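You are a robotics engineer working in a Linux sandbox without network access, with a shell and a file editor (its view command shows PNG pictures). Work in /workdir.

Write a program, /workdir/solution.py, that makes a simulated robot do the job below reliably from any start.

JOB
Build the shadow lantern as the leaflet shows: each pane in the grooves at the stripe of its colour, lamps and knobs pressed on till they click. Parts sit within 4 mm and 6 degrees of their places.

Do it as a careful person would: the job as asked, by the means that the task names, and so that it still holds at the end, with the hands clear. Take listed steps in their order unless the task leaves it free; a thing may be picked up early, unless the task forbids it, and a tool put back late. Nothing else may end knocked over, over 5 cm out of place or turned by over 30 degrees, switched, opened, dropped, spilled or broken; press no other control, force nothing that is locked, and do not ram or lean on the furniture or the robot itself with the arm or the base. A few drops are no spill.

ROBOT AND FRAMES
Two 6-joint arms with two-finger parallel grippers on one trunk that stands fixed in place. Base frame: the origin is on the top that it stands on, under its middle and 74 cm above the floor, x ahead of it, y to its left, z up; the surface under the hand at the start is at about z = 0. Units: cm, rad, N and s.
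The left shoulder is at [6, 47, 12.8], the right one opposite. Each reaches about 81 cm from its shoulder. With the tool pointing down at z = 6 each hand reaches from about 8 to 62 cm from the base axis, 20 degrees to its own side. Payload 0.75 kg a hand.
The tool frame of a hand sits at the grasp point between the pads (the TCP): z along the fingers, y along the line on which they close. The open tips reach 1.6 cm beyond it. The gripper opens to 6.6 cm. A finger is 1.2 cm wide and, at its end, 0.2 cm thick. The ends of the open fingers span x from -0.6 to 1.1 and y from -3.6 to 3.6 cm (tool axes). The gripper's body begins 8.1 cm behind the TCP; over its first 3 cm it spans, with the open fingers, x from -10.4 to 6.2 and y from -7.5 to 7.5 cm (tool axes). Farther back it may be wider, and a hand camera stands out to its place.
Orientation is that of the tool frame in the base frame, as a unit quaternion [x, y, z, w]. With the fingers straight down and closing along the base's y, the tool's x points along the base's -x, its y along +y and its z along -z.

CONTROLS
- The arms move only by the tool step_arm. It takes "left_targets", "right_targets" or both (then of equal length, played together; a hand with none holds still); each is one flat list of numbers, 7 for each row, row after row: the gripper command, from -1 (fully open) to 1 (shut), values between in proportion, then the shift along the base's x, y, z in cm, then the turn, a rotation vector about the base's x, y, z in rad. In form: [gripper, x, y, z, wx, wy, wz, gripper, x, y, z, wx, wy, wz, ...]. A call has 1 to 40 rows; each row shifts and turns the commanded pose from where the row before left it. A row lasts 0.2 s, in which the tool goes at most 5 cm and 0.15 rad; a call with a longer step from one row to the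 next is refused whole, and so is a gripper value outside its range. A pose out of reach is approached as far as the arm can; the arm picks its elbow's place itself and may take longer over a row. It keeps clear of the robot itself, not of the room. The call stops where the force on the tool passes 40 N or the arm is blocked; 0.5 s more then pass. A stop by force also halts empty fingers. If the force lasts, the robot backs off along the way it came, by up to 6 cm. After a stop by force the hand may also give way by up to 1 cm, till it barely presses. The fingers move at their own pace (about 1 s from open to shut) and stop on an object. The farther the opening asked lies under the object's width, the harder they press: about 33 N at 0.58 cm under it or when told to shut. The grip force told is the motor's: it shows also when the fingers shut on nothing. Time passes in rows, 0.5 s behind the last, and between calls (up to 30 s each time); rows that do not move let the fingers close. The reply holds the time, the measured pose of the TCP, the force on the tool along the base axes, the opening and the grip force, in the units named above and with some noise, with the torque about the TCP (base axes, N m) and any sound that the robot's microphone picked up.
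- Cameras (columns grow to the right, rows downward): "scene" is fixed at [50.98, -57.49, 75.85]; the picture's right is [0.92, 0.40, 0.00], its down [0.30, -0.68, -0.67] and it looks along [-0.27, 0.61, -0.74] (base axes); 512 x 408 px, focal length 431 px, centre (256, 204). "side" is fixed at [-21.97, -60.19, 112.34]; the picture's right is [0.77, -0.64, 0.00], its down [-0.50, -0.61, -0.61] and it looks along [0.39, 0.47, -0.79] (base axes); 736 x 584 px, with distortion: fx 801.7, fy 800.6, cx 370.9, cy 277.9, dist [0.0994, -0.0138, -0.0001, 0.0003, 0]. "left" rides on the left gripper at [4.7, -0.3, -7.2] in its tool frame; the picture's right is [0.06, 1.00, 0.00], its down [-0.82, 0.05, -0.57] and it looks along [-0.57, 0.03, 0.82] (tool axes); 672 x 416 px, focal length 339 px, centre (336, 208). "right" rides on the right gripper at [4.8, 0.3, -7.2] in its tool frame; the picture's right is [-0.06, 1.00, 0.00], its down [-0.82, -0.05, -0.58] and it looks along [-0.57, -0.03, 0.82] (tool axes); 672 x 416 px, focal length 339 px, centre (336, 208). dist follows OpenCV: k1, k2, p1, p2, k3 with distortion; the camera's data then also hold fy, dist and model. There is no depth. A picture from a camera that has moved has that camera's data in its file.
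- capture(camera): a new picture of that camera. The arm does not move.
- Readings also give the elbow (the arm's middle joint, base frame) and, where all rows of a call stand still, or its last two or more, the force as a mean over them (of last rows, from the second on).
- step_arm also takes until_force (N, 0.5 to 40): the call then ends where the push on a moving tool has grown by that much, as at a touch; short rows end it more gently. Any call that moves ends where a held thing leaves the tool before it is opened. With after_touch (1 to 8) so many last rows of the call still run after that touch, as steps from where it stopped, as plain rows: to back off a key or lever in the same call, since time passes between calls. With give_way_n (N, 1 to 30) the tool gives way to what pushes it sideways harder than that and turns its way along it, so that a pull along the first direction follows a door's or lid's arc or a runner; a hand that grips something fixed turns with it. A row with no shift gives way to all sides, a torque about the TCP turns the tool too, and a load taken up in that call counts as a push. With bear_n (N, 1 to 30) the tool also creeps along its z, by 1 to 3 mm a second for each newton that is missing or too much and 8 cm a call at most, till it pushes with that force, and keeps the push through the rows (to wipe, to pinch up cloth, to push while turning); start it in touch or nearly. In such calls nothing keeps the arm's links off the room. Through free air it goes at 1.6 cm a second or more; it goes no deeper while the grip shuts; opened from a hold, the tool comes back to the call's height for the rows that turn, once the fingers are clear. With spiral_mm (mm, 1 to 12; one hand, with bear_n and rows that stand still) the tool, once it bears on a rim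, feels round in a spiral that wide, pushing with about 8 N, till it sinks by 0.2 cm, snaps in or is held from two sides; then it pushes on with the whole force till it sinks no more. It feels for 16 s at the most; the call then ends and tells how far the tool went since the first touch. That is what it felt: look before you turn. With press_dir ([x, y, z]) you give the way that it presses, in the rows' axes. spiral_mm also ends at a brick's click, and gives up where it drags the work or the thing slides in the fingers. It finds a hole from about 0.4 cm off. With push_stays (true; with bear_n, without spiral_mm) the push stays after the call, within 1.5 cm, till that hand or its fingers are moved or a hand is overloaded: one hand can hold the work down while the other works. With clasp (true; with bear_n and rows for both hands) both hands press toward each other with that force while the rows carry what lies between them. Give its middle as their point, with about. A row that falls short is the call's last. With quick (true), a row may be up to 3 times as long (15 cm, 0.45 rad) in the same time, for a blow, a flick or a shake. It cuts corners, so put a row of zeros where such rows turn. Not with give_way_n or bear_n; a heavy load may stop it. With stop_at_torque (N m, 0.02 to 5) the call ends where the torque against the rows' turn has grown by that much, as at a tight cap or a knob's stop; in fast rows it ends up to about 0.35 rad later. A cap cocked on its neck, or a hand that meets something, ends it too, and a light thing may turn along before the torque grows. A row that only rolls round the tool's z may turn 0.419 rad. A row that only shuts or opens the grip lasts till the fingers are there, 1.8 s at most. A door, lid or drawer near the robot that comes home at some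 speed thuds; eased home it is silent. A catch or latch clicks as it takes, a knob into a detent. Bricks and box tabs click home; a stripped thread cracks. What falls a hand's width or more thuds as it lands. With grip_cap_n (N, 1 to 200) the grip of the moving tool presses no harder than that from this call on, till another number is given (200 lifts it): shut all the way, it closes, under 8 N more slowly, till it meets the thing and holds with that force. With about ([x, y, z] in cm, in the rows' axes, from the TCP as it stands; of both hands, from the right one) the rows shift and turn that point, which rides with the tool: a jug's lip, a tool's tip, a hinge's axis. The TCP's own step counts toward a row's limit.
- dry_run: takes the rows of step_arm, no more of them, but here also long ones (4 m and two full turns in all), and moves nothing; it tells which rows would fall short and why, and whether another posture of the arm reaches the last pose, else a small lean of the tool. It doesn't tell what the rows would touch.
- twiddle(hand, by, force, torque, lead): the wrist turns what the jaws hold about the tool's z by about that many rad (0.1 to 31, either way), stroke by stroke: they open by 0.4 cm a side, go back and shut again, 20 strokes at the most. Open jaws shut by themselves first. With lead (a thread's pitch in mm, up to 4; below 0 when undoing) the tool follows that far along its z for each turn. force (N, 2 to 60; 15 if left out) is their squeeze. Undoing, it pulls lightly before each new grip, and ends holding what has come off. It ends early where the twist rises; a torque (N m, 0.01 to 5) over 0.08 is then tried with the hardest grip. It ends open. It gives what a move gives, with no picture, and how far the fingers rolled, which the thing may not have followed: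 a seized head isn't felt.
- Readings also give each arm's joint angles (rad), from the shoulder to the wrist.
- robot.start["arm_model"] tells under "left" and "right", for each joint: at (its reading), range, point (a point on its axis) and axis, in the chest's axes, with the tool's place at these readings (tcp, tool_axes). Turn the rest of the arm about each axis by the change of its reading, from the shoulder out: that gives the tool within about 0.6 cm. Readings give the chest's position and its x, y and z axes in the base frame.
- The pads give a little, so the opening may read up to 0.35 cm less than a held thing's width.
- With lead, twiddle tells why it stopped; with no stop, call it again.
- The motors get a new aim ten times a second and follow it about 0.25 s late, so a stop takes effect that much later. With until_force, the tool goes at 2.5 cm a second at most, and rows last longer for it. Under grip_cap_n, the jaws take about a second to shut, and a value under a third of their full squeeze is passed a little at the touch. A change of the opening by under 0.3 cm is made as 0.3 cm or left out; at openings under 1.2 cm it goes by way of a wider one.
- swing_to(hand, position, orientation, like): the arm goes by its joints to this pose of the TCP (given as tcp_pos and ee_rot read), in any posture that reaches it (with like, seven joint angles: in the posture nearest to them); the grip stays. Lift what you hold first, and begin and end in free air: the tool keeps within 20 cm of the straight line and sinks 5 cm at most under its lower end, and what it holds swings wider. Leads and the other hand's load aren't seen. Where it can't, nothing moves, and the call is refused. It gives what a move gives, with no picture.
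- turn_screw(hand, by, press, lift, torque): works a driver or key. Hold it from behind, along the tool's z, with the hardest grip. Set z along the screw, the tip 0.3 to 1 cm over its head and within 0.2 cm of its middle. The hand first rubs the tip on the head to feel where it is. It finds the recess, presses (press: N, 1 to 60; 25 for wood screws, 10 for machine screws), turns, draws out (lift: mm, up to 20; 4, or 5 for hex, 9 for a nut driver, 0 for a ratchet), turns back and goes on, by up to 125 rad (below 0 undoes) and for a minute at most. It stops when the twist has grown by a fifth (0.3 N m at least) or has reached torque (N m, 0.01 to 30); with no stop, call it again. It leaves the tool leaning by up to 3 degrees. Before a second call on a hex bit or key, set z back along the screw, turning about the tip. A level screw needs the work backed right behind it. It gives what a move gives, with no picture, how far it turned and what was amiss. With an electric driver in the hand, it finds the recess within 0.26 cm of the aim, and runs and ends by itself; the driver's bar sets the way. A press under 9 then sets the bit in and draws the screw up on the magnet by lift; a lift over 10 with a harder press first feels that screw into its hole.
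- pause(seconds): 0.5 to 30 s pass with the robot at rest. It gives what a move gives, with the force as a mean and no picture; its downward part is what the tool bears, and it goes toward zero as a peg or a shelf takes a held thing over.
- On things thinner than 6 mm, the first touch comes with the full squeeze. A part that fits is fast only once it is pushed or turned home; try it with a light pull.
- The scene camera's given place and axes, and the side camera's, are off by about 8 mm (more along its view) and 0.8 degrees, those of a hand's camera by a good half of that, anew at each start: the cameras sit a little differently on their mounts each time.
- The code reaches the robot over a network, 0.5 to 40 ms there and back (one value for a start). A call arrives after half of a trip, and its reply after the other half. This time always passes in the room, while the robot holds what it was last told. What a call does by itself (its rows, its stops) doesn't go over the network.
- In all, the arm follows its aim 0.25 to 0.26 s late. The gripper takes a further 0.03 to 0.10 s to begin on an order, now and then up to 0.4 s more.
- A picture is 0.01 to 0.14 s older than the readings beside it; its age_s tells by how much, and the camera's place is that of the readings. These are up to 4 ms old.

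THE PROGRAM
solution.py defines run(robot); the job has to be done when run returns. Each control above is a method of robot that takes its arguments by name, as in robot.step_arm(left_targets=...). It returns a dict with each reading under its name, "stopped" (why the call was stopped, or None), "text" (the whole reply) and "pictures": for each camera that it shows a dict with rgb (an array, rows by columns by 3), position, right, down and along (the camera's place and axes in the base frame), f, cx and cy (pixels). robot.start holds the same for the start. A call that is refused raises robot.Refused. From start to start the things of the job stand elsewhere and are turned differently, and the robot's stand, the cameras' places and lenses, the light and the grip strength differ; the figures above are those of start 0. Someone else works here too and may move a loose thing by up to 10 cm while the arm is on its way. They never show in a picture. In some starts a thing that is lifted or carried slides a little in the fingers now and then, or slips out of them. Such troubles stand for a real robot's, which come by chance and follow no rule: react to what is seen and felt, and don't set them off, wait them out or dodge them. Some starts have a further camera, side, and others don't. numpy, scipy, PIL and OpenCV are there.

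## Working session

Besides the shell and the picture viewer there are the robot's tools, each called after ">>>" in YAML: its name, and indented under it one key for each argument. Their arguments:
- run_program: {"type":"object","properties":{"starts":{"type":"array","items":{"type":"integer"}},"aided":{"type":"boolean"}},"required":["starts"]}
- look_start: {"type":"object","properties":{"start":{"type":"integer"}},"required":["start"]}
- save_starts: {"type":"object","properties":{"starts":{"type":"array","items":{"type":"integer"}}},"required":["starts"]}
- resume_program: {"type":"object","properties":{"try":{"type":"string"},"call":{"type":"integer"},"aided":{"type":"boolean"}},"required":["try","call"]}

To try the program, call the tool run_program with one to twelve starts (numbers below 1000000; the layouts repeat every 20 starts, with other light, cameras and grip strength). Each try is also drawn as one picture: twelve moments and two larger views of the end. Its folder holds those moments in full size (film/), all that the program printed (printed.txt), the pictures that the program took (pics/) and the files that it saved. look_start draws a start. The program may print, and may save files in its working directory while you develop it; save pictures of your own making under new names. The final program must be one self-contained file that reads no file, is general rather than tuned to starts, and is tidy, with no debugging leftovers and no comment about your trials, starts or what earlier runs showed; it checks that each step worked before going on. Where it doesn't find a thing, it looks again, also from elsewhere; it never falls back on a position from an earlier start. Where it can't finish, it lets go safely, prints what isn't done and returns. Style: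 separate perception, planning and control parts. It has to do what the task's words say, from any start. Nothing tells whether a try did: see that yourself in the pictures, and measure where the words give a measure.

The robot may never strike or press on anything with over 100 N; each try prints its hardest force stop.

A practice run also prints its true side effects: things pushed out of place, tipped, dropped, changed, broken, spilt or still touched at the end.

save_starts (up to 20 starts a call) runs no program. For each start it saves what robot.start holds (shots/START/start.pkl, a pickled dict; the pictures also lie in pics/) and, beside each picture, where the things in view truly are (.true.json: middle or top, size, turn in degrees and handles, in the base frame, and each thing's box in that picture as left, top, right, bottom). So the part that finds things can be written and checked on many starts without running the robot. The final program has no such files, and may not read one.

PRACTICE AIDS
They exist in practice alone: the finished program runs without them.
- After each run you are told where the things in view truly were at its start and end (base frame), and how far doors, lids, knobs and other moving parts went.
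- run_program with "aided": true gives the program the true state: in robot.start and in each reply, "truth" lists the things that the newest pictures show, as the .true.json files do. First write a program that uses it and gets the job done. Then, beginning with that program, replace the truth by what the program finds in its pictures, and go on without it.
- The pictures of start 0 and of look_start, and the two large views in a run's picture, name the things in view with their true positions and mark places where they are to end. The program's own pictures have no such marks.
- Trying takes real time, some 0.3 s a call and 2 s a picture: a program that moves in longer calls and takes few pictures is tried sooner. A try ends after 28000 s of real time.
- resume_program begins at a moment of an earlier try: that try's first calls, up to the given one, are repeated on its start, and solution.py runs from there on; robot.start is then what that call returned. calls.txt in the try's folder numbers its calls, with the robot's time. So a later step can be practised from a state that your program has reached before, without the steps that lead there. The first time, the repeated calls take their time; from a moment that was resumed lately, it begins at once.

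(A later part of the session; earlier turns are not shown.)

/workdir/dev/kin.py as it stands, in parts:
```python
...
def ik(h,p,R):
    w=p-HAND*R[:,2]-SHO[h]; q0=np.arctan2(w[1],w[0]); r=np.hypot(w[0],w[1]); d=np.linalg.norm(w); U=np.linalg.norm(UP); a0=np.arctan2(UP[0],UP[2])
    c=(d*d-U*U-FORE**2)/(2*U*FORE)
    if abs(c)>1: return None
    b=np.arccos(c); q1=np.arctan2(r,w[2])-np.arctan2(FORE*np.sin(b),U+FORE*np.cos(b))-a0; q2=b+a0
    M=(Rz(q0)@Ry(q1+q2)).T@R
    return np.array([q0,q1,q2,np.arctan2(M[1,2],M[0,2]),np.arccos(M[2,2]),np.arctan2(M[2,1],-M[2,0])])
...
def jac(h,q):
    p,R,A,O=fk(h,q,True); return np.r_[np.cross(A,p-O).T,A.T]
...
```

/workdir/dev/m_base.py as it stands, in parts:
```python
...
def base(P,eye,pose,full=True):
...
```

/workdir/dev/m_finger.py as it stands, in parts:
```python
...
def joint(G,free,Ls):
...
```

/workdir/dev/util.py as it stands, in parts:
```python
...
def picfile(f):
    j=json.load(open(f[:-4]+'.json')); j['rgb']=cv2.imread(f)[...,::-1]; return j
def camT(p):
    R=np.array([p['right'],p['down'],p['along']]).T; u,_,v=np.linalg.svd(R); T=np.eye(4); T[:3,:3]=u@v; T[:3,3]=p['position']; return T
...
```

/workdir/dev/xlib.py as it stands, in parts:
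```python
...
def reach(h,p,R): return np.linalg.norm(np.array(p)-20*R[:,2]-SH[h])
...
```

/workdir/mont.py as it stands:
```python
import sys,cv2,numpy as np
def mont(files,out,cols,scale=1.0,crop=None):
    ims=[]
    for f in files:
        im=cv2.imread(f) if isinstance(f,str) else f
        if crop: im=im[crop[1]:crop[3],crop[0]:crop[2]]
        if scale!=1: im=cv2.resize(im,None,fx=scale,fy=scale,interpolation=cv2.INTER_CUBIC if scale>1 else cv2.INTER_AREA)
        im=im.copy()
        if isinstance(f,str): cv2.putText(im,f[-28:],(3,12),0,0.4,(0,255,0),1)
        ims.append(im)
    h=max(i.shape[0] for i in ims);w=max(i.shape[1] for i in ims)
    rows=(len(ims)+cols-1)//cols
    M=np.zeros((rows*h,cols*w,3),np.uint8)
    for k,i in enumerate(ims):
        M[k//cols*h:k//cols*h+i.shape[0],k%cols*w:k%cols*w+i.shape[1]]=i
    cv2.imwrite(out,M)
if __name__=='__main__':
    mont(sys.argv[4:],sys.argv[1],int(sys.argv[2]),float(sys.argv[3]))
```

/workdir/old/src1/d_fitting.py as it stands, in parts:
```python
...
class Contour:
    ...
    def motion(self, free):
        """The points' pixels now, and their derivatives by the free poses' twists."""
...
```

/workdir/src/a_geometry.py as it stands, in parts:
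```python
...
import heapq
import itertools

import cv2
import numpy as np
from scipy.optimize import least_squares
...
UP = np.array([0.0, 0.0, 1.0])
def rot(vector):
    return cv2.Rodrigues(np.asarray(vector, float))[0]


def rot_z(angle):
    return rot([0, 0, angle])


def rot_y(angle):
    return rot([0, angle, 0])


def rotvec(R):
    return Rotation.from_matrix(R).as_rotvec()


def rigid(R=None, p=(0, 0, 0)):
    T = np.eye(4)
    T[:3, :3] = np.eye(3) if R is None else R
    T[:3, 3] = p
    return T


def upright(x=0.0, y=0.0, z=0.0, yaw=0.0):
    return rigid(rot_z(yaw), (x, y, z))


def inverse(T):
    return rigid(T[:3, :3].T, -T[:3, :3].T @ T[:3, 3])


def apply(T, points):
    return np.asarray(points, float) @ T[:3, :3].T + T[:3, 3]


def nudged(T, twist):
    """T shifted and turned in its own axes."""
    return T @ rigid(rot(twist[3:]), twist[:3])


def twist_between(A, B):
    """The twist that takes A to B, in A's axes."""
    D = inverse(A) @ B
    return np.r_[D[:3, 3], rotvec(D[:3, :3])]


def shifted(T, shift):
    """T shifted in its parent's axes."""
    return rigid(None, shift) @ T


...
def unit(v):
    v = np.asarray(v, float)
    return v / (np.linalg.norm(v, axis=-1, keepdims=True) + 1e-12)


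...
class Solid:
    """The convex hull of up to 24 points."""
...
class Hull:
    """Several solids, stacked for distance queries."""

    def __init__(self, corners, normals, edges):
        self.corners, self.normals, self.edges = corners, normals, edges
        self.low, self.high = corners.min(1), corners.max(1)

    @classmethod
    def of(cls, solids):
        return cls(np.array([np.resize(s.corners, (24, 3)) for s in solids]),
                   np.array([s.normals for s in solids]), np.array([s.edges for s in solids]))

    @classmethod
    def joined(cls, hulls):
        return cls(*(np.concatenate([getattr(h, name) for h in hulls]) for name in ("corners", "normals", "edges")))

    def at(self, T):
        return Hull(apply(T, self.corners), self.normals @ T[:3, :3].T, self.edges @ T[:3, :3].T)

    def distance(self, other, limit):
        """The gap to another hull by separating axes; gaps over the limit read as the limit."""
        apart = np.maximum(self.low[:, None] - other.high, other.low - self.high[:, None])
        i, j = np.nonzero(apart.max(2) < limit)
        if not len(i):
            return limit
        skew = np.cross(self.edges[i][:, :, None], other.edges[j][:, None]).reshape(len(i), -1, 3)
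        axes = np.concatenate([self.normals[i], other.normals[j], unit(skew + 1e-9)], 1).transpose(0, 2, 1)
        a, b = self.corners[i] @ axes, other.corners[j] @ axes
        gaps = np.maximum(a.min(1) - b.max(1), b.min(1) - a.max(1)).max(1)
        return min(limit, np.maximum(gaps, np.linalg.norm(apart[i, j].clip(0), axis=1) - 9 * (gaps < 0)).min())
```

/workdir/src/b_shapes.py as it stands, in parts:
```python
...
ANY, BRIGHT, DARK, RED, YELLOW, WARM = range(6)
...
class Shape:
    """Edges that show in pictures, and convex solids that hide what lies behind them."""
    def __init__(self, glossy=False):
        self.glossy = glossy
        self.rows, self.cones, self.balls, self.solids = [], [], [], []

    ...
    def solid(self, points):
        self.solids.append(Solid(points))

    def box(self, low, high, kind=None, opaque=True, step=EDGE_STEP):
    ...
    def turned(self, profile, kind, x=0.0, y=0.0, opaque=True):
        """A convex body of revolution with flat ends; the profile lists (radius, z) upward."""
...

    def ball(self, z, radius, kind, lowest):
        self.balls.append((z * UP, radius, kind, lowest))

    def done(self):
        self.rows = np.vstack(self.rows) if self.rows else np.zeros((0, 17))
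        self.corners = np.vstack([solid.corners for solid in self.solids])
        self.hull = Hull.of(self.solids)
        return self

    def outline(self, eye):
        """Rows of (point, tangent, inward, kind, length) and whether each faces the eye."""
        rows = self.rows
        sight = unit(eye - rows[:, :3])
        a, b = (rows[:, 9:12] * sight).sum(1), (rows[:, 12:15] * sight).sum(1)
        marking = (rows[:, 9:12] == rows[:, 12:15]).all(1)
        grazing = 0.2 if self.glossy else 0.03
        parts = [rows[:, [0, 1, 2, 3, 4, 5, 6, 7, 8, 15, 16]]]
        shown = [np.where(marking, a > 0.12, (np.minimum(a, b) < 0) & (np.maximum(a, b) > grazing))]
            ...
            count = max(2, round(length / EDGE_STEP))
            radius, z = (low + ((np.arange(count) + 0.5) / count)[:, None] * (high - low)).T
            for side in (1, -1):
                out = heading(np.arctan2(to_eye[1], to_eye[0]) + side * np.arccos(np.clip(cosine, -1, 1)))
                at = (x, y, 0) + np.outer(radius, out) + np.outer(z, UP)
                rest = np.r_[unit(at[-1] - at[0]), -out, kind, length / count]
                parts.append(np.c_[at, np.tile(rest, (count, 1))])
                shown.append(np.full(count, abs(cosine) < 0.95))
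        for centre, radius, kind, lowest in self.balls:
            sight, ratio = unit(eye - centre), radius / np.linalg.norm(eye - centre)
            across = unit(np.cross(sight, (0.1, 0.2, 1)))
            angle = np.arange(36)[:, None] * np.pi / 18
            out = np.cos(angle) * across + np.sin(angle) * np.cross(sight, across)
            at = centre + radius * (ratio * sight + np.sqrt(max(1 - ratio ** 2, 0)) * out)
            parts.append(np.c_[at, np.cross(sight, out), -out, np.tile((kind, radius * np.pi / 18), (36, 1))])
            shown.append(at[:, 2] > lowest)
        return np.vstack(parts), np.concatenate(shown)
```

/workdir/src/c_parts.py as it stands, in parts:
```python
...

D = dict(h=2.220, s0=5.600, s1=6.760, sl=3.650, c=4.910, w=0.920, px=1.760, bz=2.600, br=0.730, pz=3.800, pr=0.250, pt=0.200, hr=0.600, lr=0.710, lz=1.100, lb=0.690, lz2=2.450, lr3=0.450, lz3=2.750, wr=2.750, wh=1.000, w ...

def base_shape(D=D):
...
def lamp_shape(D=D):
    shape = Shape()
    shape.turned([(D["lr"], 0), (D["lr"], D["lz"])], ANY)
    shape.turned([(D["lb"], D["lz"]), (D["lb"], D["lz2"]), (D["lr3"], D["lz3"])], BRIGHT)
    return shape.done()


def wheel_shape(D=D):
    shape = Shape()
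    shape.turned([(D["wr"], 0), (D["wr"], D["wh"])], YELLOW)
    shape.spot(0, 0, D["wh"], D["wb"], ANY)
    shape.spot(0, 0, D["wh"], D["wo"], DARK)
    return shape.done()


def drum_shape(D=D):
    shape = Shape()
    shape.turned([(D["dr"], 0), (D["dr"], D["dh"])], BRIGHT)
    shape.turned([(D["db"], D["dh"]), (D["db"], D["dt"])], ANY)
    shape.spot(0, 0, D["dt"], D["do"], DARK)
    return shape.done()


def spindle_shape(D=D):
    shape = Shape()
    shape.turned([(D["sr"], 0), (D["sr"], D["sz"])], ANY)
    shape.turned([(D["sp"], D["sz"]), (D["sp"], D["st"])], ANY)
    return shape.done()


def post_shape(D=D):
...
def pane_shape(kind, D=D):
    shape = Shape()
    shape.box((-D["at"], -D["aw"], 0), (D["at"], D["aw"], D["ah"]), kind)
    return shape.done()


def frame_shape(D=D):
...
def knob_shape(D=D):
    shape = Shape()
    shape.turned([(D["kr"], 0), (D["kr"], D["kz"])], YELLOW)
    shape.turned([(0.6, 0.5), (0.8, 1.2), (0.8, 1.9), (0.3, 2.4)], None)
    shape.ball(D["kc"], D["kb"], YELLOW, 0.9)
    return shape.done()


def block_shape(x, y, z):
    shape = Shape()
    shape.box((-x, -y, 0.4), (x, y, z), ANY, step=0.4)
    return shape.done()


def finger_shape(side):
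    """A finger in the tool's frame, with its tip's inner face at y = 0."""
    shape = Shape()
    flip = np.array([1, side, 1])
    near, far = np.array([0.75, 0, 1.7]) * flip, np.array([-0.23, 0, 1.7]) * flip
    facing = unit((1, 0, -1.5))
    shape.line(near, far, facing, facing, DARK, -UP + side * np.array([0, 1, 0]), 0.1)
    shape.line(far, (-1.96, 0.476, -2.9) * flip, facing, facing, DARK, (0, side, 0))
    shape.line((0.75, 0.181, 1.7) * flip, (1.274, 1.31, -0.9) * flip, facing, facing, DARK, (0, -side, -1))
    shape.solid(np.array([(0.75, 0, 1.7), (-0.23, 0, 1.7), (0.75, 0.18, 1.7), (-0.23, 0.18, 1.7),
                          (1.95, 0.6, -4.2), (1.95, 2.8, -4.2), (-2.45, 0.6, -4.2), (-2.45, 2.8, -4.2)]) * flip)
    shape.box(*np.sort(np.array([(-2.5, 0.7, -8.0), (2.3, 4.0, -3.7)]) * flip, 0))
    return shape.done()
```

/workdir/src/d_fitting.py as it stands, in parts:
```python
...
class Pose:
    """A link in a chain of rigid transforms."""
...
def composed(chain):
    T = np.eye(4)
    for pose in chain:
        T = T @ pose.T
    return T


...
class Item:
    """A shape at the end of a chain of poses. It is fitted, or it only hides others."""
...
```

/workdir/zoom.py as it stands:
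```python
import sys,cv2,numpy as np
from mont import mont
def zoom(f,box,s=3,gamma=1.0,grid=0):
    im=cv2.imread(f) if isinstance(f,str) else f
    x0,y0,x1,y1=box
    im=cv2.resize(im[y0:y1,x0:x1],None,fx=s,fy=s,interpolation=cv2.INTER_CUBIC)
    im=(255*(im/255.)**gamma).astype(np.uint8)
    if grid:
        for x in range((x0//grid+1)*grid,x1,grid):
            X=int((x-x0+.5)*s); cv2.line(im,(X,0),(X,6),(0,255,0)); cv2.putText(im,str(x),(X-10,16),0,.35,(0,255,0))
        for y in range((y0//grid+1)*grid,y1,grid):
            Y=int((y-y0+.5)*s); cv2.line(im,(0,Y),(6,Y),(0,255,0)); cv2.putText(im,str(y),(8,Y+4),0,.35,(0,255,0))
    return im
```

View /workdir/v/a.png

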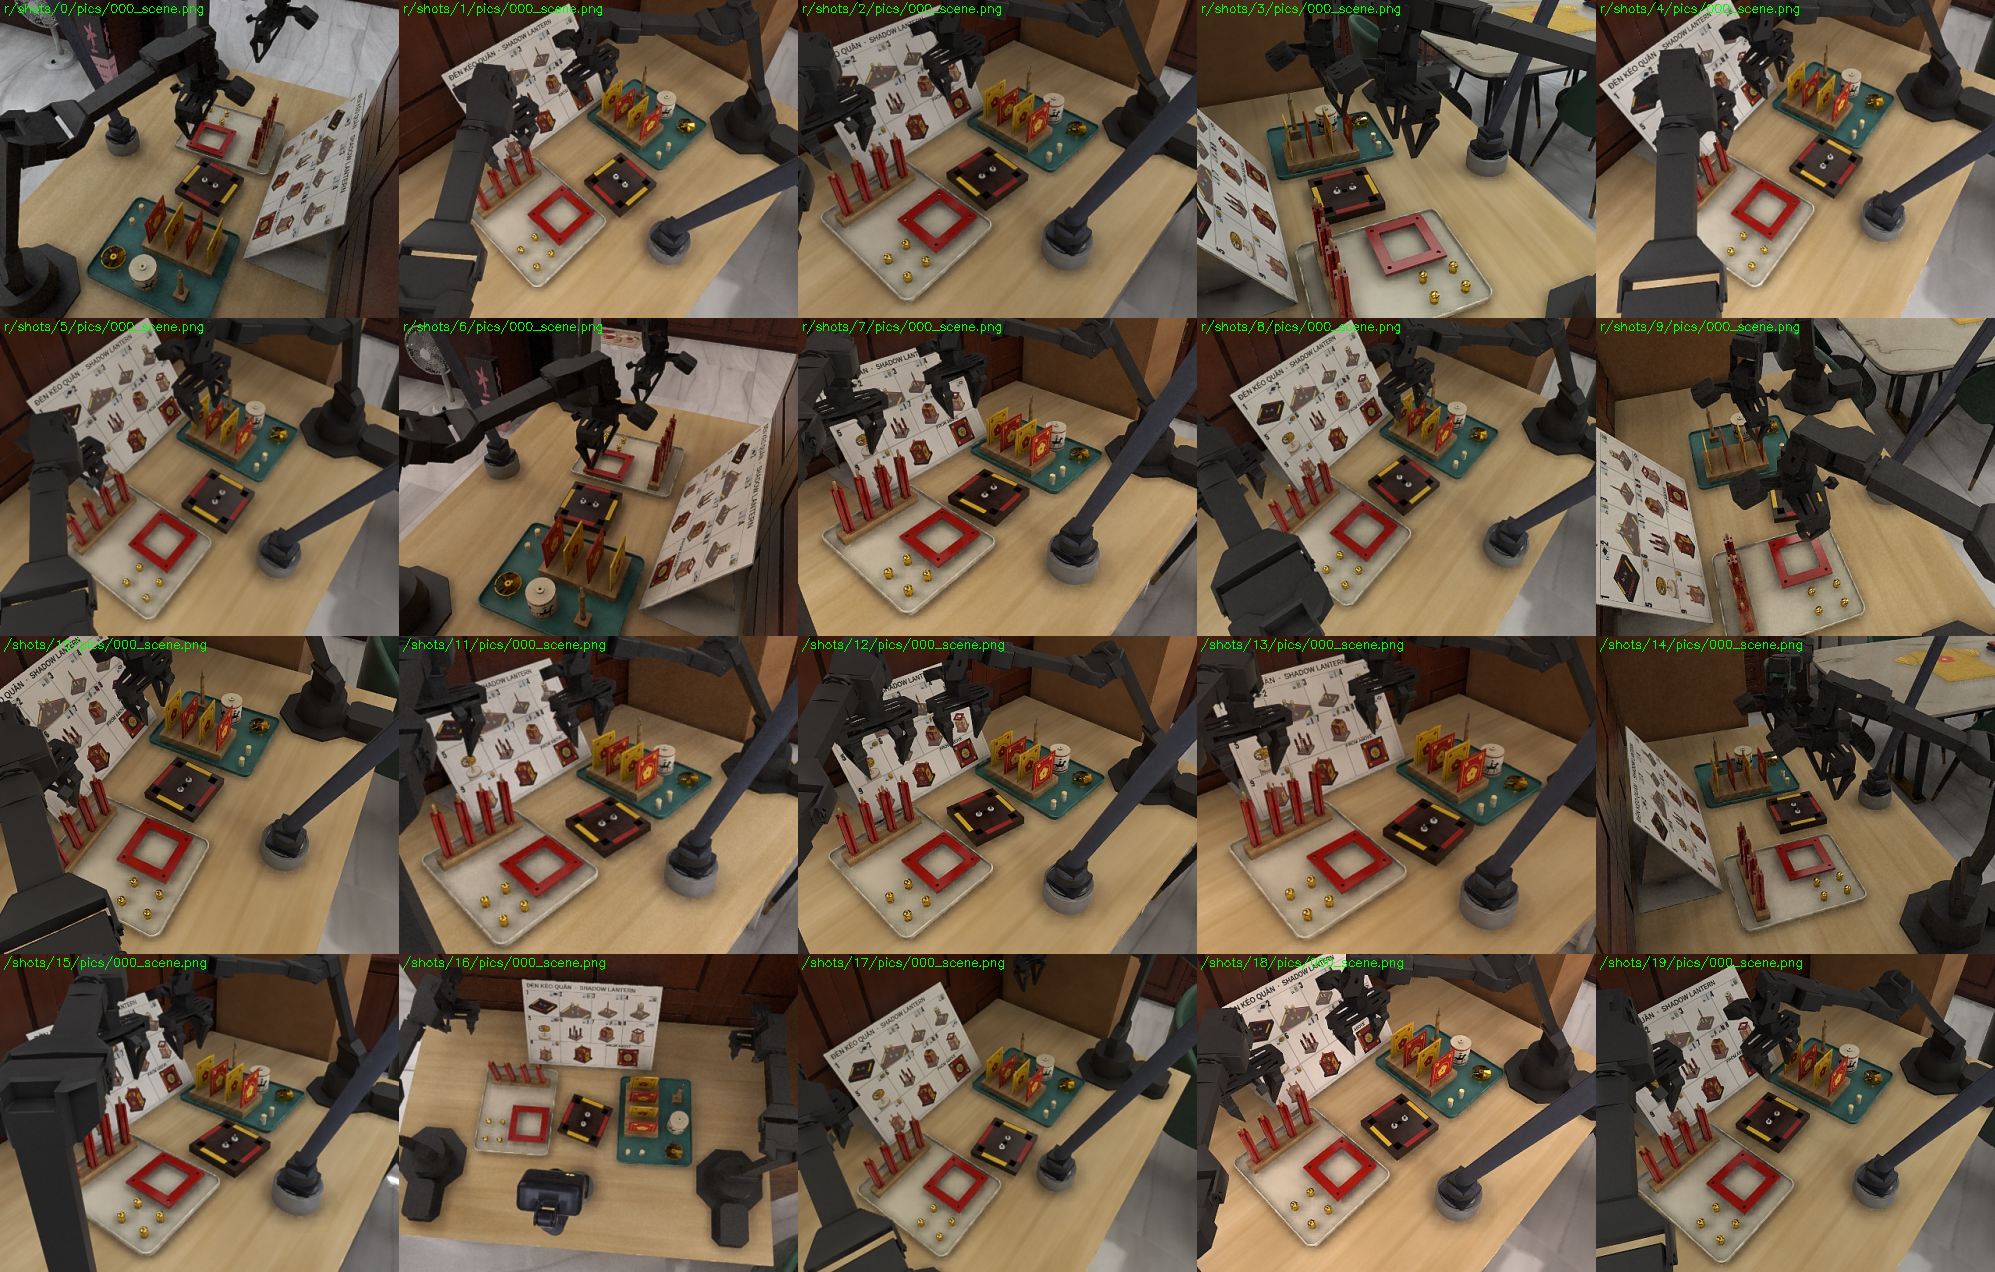

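```bash
cd /workdir && python3 - <<'E'
import sys; sys.path[:0]=['/workdir/dev']
from util import *
def ray(p,u):
    T=camT(p); return T[:3,3],T[:3,:3]@np.array([(u[0]-p['cx'])/p['f'],(u[1]-p['cy'])/p['f'],1])
for k,u,top in((0,(314,329),(440,300)),(3,(127,381),None),(16,(331,149),(338,42)),(14,(162,326),(37,165)),(9,(87,388),None),(6,(312,369),(454,285)),(17,(236,145),(181,37)),(17,(106,238),(20,113)),(1,(267,105),None),(8,(244,122),(183,14)),(19,(249,138),(187,28))):
    p=picfile(f'shots/{k}/pics/000_scene.png'); o,d=ray(p,u); b=o-d*o[2]/d[2]
    xs=max(t['centre'][0] for t in json.load(open(f'shots/{k}/pics/000_scene.true.json'))['things'])
    t=None
    if top: o,d=ray(p,top); t=o+d*(b[1]-o[1])/d[1]
    print(k,b,'far part',xs,t)
E
```

```text
0 [ 46.092 -19.291   0.   ] far part 39.9 [ 62.243 -19.291  22.237]
3 [52.065 22.027  0.   ] far part 44.8 None
16 [ 43.141 -24.263   0.   ] far part 34.7 [ 71.784 -24.263   7.627]
14 [51.161 18.121  0.   ] far part 44.9 [65.539 18.121 39.435]
9 [62.996 18.876  0.   ] far part 44.9 None
6 [ 50.942 -26.734   0.   ] far part 44.9 [ 64.911 -26.734  29.364]
17 [ 41.746 -23.131   0.   ] far part 34.5 [ 57.053 -23.131  26.368]
17 [46.995 18.509  0.   ] far part 34.5 [60.02  18.509 29.378]
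1 [ 50.919 -32.756   0.   ] far part 39.9 None
8 [ 51.82 -18.05   0.  ] far part 44.9 [ 69.172 -18.05   22.692]
19 [ 43.06  -21.872   0.   ] far part 39.5 [ 60.377 -21.872  22.705]
```

```bash
cd /workdir && cat > dev/a6.py <<'E'
from util import *; import kin
from scipy.spatial.transform import Rotation as Rot
h='right'
for s in(0,7,11):
    L=pickle.load(open(f'runs/007_start{s}/log.pkl','rb'))
    rd=lambda r:kin.ik(h,np.array(r[h+'_tcp_pos']),Rot.from_quat(r[h+'_ee_rot']).as_matrix())
    E=[];T=[]
    for t,c,r in L:
        q=rd(r); J=kin.jac(h,q); J[:3]/=100; E.append(c-q); T.append(J.T@np.r_[r[h+'_ft_force'],r[h+'_ft_torque']])
    E=np.array(E);T=np.array(T)
    print(s,[ (np.polyfit(E[:,j],T[:,j],1).round(2).tolist(),np.corrcoef(E[:,j],T[:,j])[0,1].round(2)) for j in range(6)])
E
python3 dev/a6.py
```

```text
0 [([-13.88, -0.01], np.float64(-0.14)), ([-23.5, 0.01], np.float64(-0.48)), ([-79.79, 0.8], np.float64(-0.54)), ([-3.37, -0.02], np.float64(-0.12)), ([-18.28, -0.71], np.float64(-0.3)), ([-0.07, -0.0], np.float64(-0.01))]
7 [([-10.4, 0.02], np.float64(-0.09)), ([-24.24, -0.04], np.float64(-0.47)), ([-87.05, 1.5], np.float64(-0.64)), ([-6.44, -0.01], np.float64(-0.21)), ([-12.74, -0.63], np.float64(-0.2)), ([1.0, -0.01], np.float64(0.19))]
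11 [([-3.34, -0.01], np.float64(-0.04)), ([-19.18, -0.01], np.float64(-0.42)), ([-83.62, 1.4], np.float64(-0.59)), ([-3.13, -0.03], np.float64(-0.12)), ([-9.75, -0.51], np.float64(-0.14)), ([0.2, -0.01], np.float64(0.05))]
```

```bash
cd /workdir && python3 - <<'E'
s=open('src/c_parts.py').read()
a=s.index('def block_shape')
s=s[:a]+'''def block_shape(x, y, z):
    shape = Shape()
    shape.box((-x, -y, 0), (x, y, z), ANY, step=0.4)
    return shape.done()


def finger_shape(side):
    """A finger in the tool's frame, with its tip's inner face at y = 0."""
    shape = Shape()
    flip = np.array([1, side, 1])
    near, far = np.array([0.92, 0, 1.7]) * flip, np.array([-0.06, 0, 1.7]) * flip
    facing = unit((1, 0, -1.5))
    shape.line(near, far, facing, facing, DARK, -UP + side * np.array([0, 1, 0]), 0.1)
    shape.line(far, (-1.79, 0.476, -2.9) * flip, facing, facing, DARK, (0, side, 0))
    shape.line((0.92, 0.181, 1.7) * flip, (1.444, 1.31, -0.9) * flip, facing, facing, DARK, (0, -side, -1))
    shape.solid(np.array([(0.92, 0, 1.7), (-0.06, 0, 1.7), (0.92, 0.18, 1.7), (-0.06, 0.18, 1.7),
                          (2.12, 0.6, -4.2), (2.12, 2.8, -4.2), (-2.28, 0.6, -4.2), (-2.28, 2.8, -4.2)]) * flip)
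    shape.box(*np.sort(np.array([(-2.4, 0.7, -11.0), (2.4, 4.2, -3.9)]) * flip, 0))
    return shape.done()


def boxes_shape(*boxes):
    shape = Shape()
    for low, high in boxes:
        shape.box(low, high)
    return shape.done()


BASE = base_shape()
FINGERS = {side: finger_shape(side) for side in (1, -1)}
PALM = boxes_shape(((-3.2, -5, -13), (3.2, 5, -8.1)), ((-3.5, -4, -23), (3.5, 4, -13)),
                   ((3, -1.7, -10), (6.3, 1.7, -6.3)), ((-10.6, -2.7, -15), (-3, 2.7, -8.0)))
FOREARM = boxes_shape(((-3.5, -4, -33), (3.5, 4, 0)))
'''
s=s.replace('''    shape.turned([(D["kr"], 0), (D["kr"], D["kz"])], YELLOW)
    shape.turned([(0.6, 0.5), (0.8, 1.2), (0.8, 1.9), (0.3, 2.4)], None)
    shape.ball(D["kc"], D["kb"], YELLOW, 0.9)''','''    shape.turned([(D["kr"], 0), (D["kr"], D["kz"])], YELLOW)
    shape.turned([(D["k0"], D["kz0"]), (D["kb"], D["kz1"]), (D["kb"], D["kz2"]), (D["k3"], D["kz3"]), (0.1, D["kz4"])], YELLOW, opaque=False)
    shape.turned([(0.78, 0.7), (0.78, 1.8), (0.2, 2.45)], None)''')
s=s.replace("D = dict(","D = dict(k0=0.6, kz0=0.62, kz1=1.02, kz2=1.55, k3=0.58, kz3=2.08, kz4=2.45, ")
open('src/c_parts.py','w').write(s)
s=open('src/b_shapes.py').read()
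a=s.index('    def ball('); b=s.index('    def done(')
s=s[:a]+s[b:]
a=s.index('        for centre, radius, kind, lowest in self.balls'); b=s.index('        return np.vstack(parts)')
s=s[:a]+s[b:]
s=s.replace("self.rows, self.cones, self.balls, self.solids = [], [], [], []","self.rows, self.cones, self.solids = [], [], []")
open('src/b_shapes.py','w').write(s)
E
cat > src/e_kit.py <<'E'


# ======================================================================================
# The kit: how each kind of part rests, is held and is seated
# ======================================================================================

TRAY = 0.4
DECK = 2.22
CORNER = 4.91
SHOULDER = 13.1


@dataclass(eq=False)
class Kind:
    name: str
    shape: Shape
    hand: str
    period: float        # the turn that leaves it the same; 0 for a round part
    rest: float          # the height of its foot as the kit comes
    lift: float          # how far it must rise to come free
    width: float         # between the pads
    pinches: tuple       # (x, y, z, azimuth) of the points where it may be held
    tip: float           # the height of the point that finds the seat
    entry: float         # how far over its seat it first meets the rim
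    clear: float         # how far over its seat it may come in from the side
    squeeze: float = 200
    press: float = 0     # the most that its click may take, in N


LAMP = Kind("lamp", lamp_shape(), "right", 0, TRAY, 2.0, 1.4, ((0, 0, 1.6, 0),), 0, 1.2, 2.6, press=25)
SPINDLE = Kind("spindle", spindle_shape(), "right", 0, 0.7, 3.2, 1.2, ((0, 0, 9.4, 0),), 0, 1.8, 6.5)
DRUM = Kind("drum", drum_shape(), "right", 0, TRAY, 2.0, 5.8, ((0, 0, 5.2, 0),), 6.0, 2.2, 9.6, squeeze=8)
WHEEL = Kind("vane wheel", wheel_shape(), "right", 0, 1.2, 2.0, 5.5, ((0, 0, 0.6, 0),), 0, 1.2, 2.6, squeeze=8)
POST = Kind("post", post_shape(), "left", np.pi / 2, 0.7, 3.2, 1.76, ((0, 0, 11.2, 0), (0, 0, 11.9, 0)), 0, 1.8, 3.3)
PANE_PINCHES = tuple((0, y, 9.6, np.pi / 2) for y in (0, 1.5, -1.5))
RED_PANE = Kind("red pane", pane_shape(RED), "right", np.pi, 0.7, 3.4, 0.3, PANE_PINCHES, 0, 10.9, 14.0)
YELLOW_PANE = replace(RED_PANE, name="yellow pane", shape=pane_shape(YELLOW))
FRAME = Kind("top frame", frame_shape(), "left", np.pi / 2, 1.15, 2.5, 2.16,
             ((-4.98, 0, 0.5, np.pi / 2), (4.98, 0, 0.5, np.pi / 2)), 0, 2.2, 3.6)
KNOB = Kind("knob", knob_shape(), "left", 0, TRAY, 3.5, 1.7, ((0, 0, 1.35, 0),), 0, 1.4, 2.8, press=25)

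CORNERS = [(x * CORNER, y * CORNER) for x, y in itertools.product((1, -1), repeat=2)]

# The leaflet's steps in their order: each lists kinds of parts with their seats on the base.
LEAFLET = [
    [(LAMP, upright(x, 0, 2.6)) for x in (1.76, -1.76)],
    [(SPINDLE, upright(z=0.4))],
    [(DRUM, upright(z=5.0))],
    [(WHEEL, upright(z=12.0))],
    [(POST, upright(x, y, 0.4)) for x, y in CORNERS],
    [((YELLOW_PANE, RED_PANE)[k % 2], upright(yaw=k * np.pi / 2) @ upright(CORNER, 0, DECK)) for k in range(4)],
    [(FRAME, upright(z=SHOULDER))],
    [(KNOB, upright(x, y, SHOULDER + 0.8)) for x, y in CORNERS],
]


@dataclass(eq=False)
class Stand:
    """A wooden block that holds parts upright in a row of slots."""
    name: str
    block: Shape
    period: float
    kinds: tuple
    slots: list

    def filled(self, contrast):
        return Shape.joined([(self.block, np.eye(4))] + [(self.kinds[0].shape, slot) for slot in self.slots], contrast)


ROW = (-7.5, -2.5, 2.5, 7.5)
PANE_RACK = Stand("pane rack", block_shape(9, 5.4, 2.2), np.pi, (RED_PANE, YELLOW_PANE), [upright(x, 0, 0.3) for x in ROW])
POST_RACK = Stand("post rack", block_shape(9.77, 1.61, 2.0), np.pi, (POST,), [upright(x, 0, 0.3) for x in ROW])
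SPINDLE_BLOCK = Stand("spindle block", block_shape(1.39, 1.39, 2.05), np.pi / 2, (SPINDLE,), [upright(z=0.3)])
E
python3 - <<'E'
s=open('/workdir/src/b_shapes.py').read()
s=s.replace('''    def outline(self, eye):''','''    @classmethod
    def joined(cls, placed, red_as):
        """One shape made of others, each shifted to its place."""
        whole = cls()
        for shape, T in placed:
            rows = shape.rows.copy()
            rows[:, :3] += T[:3, 3]
            rows[rows[:, 15] == RED, 15] = red_as
            whole.rows.append(rows)
            whole.cones += [(x + T[0, 3], y + T[1, 3], a + (0, T[2, 3]), b + (0, T[2, 3]), *rest)
                            for x, y, a, b, *rest in shape.cones]
            whole.solids += [Solid(apply(T, solid.corners)) for solid in shape.solids]
        return whole.done()

    def outline(self, eye):''')
open('/workdir/src/b_shapes.py','w').write(s)
s=open('/workdir/src/a_geometry.py').read()
s=s.replace("import itertools\n","import itertools\nfrom dataclasses import dataclass, replace\nfrom functools import lru_cache\n")
s=s.replace('''def rot_z(angle):
    return rot([0, 0, angle])


def rot_y(angle):
    return rot([0, angle, 0])
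''','''def rot_z(angle):
    c, s = np.cos(angle), np.sin(angle)
    return np.array([[c, -s, 0], [s, c, 0], [0, 0, 1]])


def rot_y(angle):
    c, s = np.cos(angle), np.sin(angle)
    return np.array([[c, 0, s], [0, 1, 0], [-s, 0, c]])
''')
open('/workdir/src/a_geometry.py','w').write(s)
E
cat > src/f_arm.py <<'E'


# ======================================================================================
# Kinematics: the arm as its motors read it, and as it truly stands
# ======================================================================================

SHOULDERS = {"left": np.array([6, 47, 12.8]), "right": np.array([6, -47, 12.8])}
UPPER_ARM, LOWER_ARM, HAND = np.array([5.955, 0, 30]), 30.0, 19.97
JOINT_LOW = np.array([-2.9, -1.7, 0.5, -2.0, 0.25, -2.9])
JOINT_HIGH = np.array([2.9, 1.17, 2.8, 2.0, 2.1, 2.9])
DOWN = np.diag([-1.0, 1.0, -1.0])
OPEN = 6.6

# How far each link may truly lie from its nominal place, shoulder to tool: cm, then rad.
LINK_ERRORS = np.array([[0.4, 0.3, 0.12, 0.004, 0.01, 0.02], [0.1, 0.05, 0.05, 0.002, 0.02, 0.002],
                        [0.15, 0.05, 0.1, 0.002, 0.025, 0.002], [0.1, 0.05, 0.1, 0.002, 0.003, 0.05],
                        [0.03, 0.03, 0.03, 0.002, 0.035, 0.002], [0.03, 0.03, 0.03, 0.002, 0.002, 0.04],
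                        [0.1, 0.05, 0.1, 0.004, 0.005, 0.002]])
MOUNT_ERROR = np.array([0.4, 0.4, 0.4, 0.008, 0.008, 0.008])
READING_ERROR = np.array([0.02, 0.02, 0.02, 0.0006, 0.0006, 0.0006])


def links(hand, q):
    return [rigid(None, SHOULDERS[hand]), rigid(rot_z(q[0])), rigid(rot_y(q[1]), rot_y(q[1]) @ UPPER_ARM),
            rigid(rot_y(q[2]), rot_y(q[2]) @ UP * LOWER_ARM), rigid(rot_z(q[3])), rigid(rot_y(q[4])),
            rigid(rot_z(q[5]), HAND * UP)]


def forward(hand, q):
    return np.linalg.multi_dot(links(hand, q))


def backward(hand, T):
    """The joint angles for a pose, with the elbow up; None where it is out of reach."""
    wrist = T[:3, 3] - HAND * T[:3, 2] - SHOULDERS[hand]
    upper, crook = np.linalg.norm(UPPER_ARM), np.arctan2(UPPER_ARM[0], UPPER_ARM[2])
    cosine = (wrist @ wrist - upper ** 2 - LOWER_ARM ** 2) / (2 * upper * LOWER_ARM)
    if abs(cosine) > 1:
        return None
    bend, swing = np.arccos(cosine), np.arctan2(wrist[1], wrist[0])
    pitch = (np.arctan2(np.hypot(*wrist[:2]), wrist[2]) - crook
             - np.arctan2(LOWER_ARM * np.sin(bend), upper + LOWER_ARM * cosine))
    M = (rot_z(swing) @ rot_y(pitch + bend + crook)).T @ T[:3, :3]
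    return np.array([swing, pitch, bend + crook, np.arctan2(M[1, 2], M[0, 2]), np.arccos(np.clip(M[2, 2], -1, 1)),
                     np.arctan2(M[2, 1], -M[2, 0])])


def jacobian(hand, q, point):
    """The motion of a point on the tool (3 rows) and the tool's turn (3 rows) with each joint."""
    frames = list(itertools.accumulate(links(hand, q), np.matmul))
    axes = np.array([frame[:3, k] for frame, k in zip(frames, (2, 1, 1, 2, 1, 2))])
    return np.r_[np.cross(axes, point - np.array([frame[:3, 3] for frame in frames[:6]])).T, axes.T]


def read_pose(reply, hand):
    return rigid(Rotation.from_quat(reply[hand + "_ee_rot"]).as_matrix(), reply[hand + "_tcp_pos"])


def camera_pose(picture):
    axes = np.array([picture["right"], picture["down"], picture["along"]]).T
    return rigid(Rotation.from_matrix(axes).as_matrix(), picture["position"])


def tool_turn(azimuth, tilt):
    """The fingers lean from straight down toward the azimuth, with the camera behind them."""
    return rot_z(azimuth) @ rot_y(-tilt) @ DOWN


class Arm:
    """What is known of one arm: its readings, the errors of its links and its camera's mount."""

    def __init__(self, hand, belief, start):
        self.hand, self.belief = hand, belief
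        self.errors = [belief.add(np.eye(4), deviations) for deviations in LINK_ERRORS]
        picture = start["pictures"][hand]
        self.lens = {key: picture[key] for key in ("f", "cx", "cy")}
        self.nominal_mount = inverse(read_pose(start, hand)) @ camera_pose(picture)
        self.mount = belief.add(self.nominal_mount, MOUNT_ERROR)
        self.held = None
        self.read(start)

    def read(self, reply):
        self.q = backward(self.hand, read_pose(reply, self.hand))
        self.gap = reply[self.hand + "_finger_gap"]
        self.force = np.array(reply[self.hand + "_ft_force"])

    def chain(self, q=None):
        nominal = links(self.hand, self.q if q is None else q)
        return tuple(pose for link, error in zip(nominal, self.errors) for pose in (Pose(link), error))

    def pose(self, q=None):
        return composed(self.chain(q))

    def joints_for(self, T):
        """The readings at which the tool truly has this pose; None where it cannot."""
        nominal = shifted(T, 2 * unit(SHOULDERS[self.hand] - T[:3, 3]))
        for _ in range(3):
            q = backward(self.hand, nominal)
            if q is None:
                return None
            nominal = T @ inverse(self.pose(q)) @ nominal
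        q = backward(self.hand, nominal)
        return q if q is not None and (q > JOINT_LOW).all() and (q < JOINT_HIGH).all() else None

    def finger_items(self, chain, fitted=False):
        return [Item(shape, chain + (Pose(upright(y=side * self.gap / 2)),), fitted, 0.12)
                for side, shape in FINGERS.items()]

    def body_items(self, chain):
        return self.finger_items(chain) + [Item(PALM, chain, False, 0.3), Item(FOREARM, chain[:8], False, 0.3)]


# ======================================================================================
# Control 1: moving soft, sticky joints
# ======================================================================================

class Setback(Exception):
    """A step did not go as planned; it may be tried again."""


class Drive:
    """Commands one arm. A joint rests at its command less a sag and less a drag against its last motion."""

    SAG = np.array([0, -8, 15, 0, -25, 0]) * 1e-3
    DRAG = np.array([3, 10.5, 8.5, 3, 3, 3.5]) * 1e-3
    SCATTER = np.array([1.2, 1.8, 1.8, 2.5, 2.5, 3]) * 1e-3
    RUN_UP = np.array([6, 8, 8, 12, 12, 14]) * 1e-3

    def __init__(self, robot, arm, arms, start):
        self.robot, self.arm, self.arms, self.hand = robot, arm, arms, arm.hand
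        self.aim = read_pose(start, arm.hand)
        self.sag, self.doubt = np.zeros(6), np.full(6, 0.01 ** 2)
        self.grip, self.sounds = -1.0, []

    def send(self, commands, **options):
        """Plays joint commands, one for each row."""
        for first in range(0, len(commands), 40):
            rows, aims = [], [self.aim] + [forward(self.hand, c) for c in commands[first:first + 40]]
            for a, b in zip(aims, aims[1:]):
                rows += [self.grip, *(b[:3, 3] - a[:3, 3]), *rotvec(b[:3, :3] @ a[:3, :3].T)]
            self._call(rows, **options)
            self.aim = aims[-1]

    def _call(self, rows, **options):
        reply = self.robot.step_arm(**{self.hand + "_targets": [float(x) for x in rows]}, **options)
        for arm in self.arms:
            arm.read(reply)
        self.sounds += [line for line in reply["text"].splitlines() if "sound" in line or "hear" in line]
        if reply["stopped"] or "out of reach" in reply["text"]:
            self.aim = forward(self.hand, self.arm.q + self.sag)
            self.doubt += 0.02 ** 2
            raise Setback(f"the {self.hand} arm was stopped ({reply['stopped']})")

    def _learn(self, goal, ways, travel):
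        """Corrects the sag of the joints that came to rest after a run in a known direction."""
        self.doubt += (0.0007 + 0.02 * travel) ** 2
        gain = self.doubt / (self.doubt + self.SCATTER ** 2) * (ways != 0)
        self.sag += gain * (goal - self.arm.q)
        self.doubt *= 1 - gain

    def _stride(self, a, b):
        """How far the tool goes between two postures, with a turn counted at the hand's length."""
        step = twist_between(forward(self.hand, a), forward(self.hand, b))
        return max(np.linalg.norm(step[:3]), 28 * np.linalg.norm(step[3:]), 25 * np.abs(b - a).max())

    def follow(self, path, pace, free=True):
        """Goes along postures at about pace cm a row; free says that nothing is touched."""
        start, commands, ways = self.arm.q, [], np.zeros(6)
        for a, b in zip([start, *path], path):
            ways = np.sign(b - a) * (np.abs(b - a) > 0.001)
            count = int(self._stride(a, b) / pace * (1.5 if pace > 1 else 1)) + 1
            share = np.arange(1, count + 1) / count
            share = (1 - np.cos(np.pi * share)) / 2 if pace > 1 else share
            commands += list(a + share[:, None] * (b - a) + self.sag + self.DRAG * ways)
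        self.send(commands + commands[-1:] * (2 if pace > 1 else 1) + [path[-1] + self.sag] * free)
        if free:
            self._learn(path[-1], ways * (np.abs(path[-1] - start) > 0.004), np.abs(path[-1] - start).max())

    def line(self, T, pace=0.8, free=True):
        """Takes the tool straight to a pose."""
        here = self.arm.pose()
        twist = twist_between(here, T)
        count = int(np.linalg.norm(twist[:3]) / 1.5) + 1
        path = [self.arm.joints_for(nudged(here, twist * k / count)) for k in range(1, count + 1)]
        if any(q is None for q in path):
            raise Setback(f"a straight move is beyond the {self.hand} arm's reach")
        self.follow(path, pace, free)

    def run_up(self, goal, moving):
        """Brings some joints to their goal from a little way off, since they cannot creep; the rest stay."""
        ways = np.array([1, 1, 1, 1, 1, 1]) * moving
        goal = np.where(moving, goal, self.arm.q)
        back, there = goal - ways * (self.RUN_UP + self.DRAG), goal + ways * self.DRAG
        self.send(list(np.array([back, back, (goal + there) / 2, there, there, there, goal]) + self.sag))
        self._learn(goal, ways, 0)

    def fingers(self, gap, squeeze=200):
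        self.grip = float(np.clip(1 - 2 * gap / OPEN, -1, 1))
        self._call([self.grip, 0, 0, 0, 0, 0, 0], grip_cap_n=squeeze)
E
```

```text
(no output)
```

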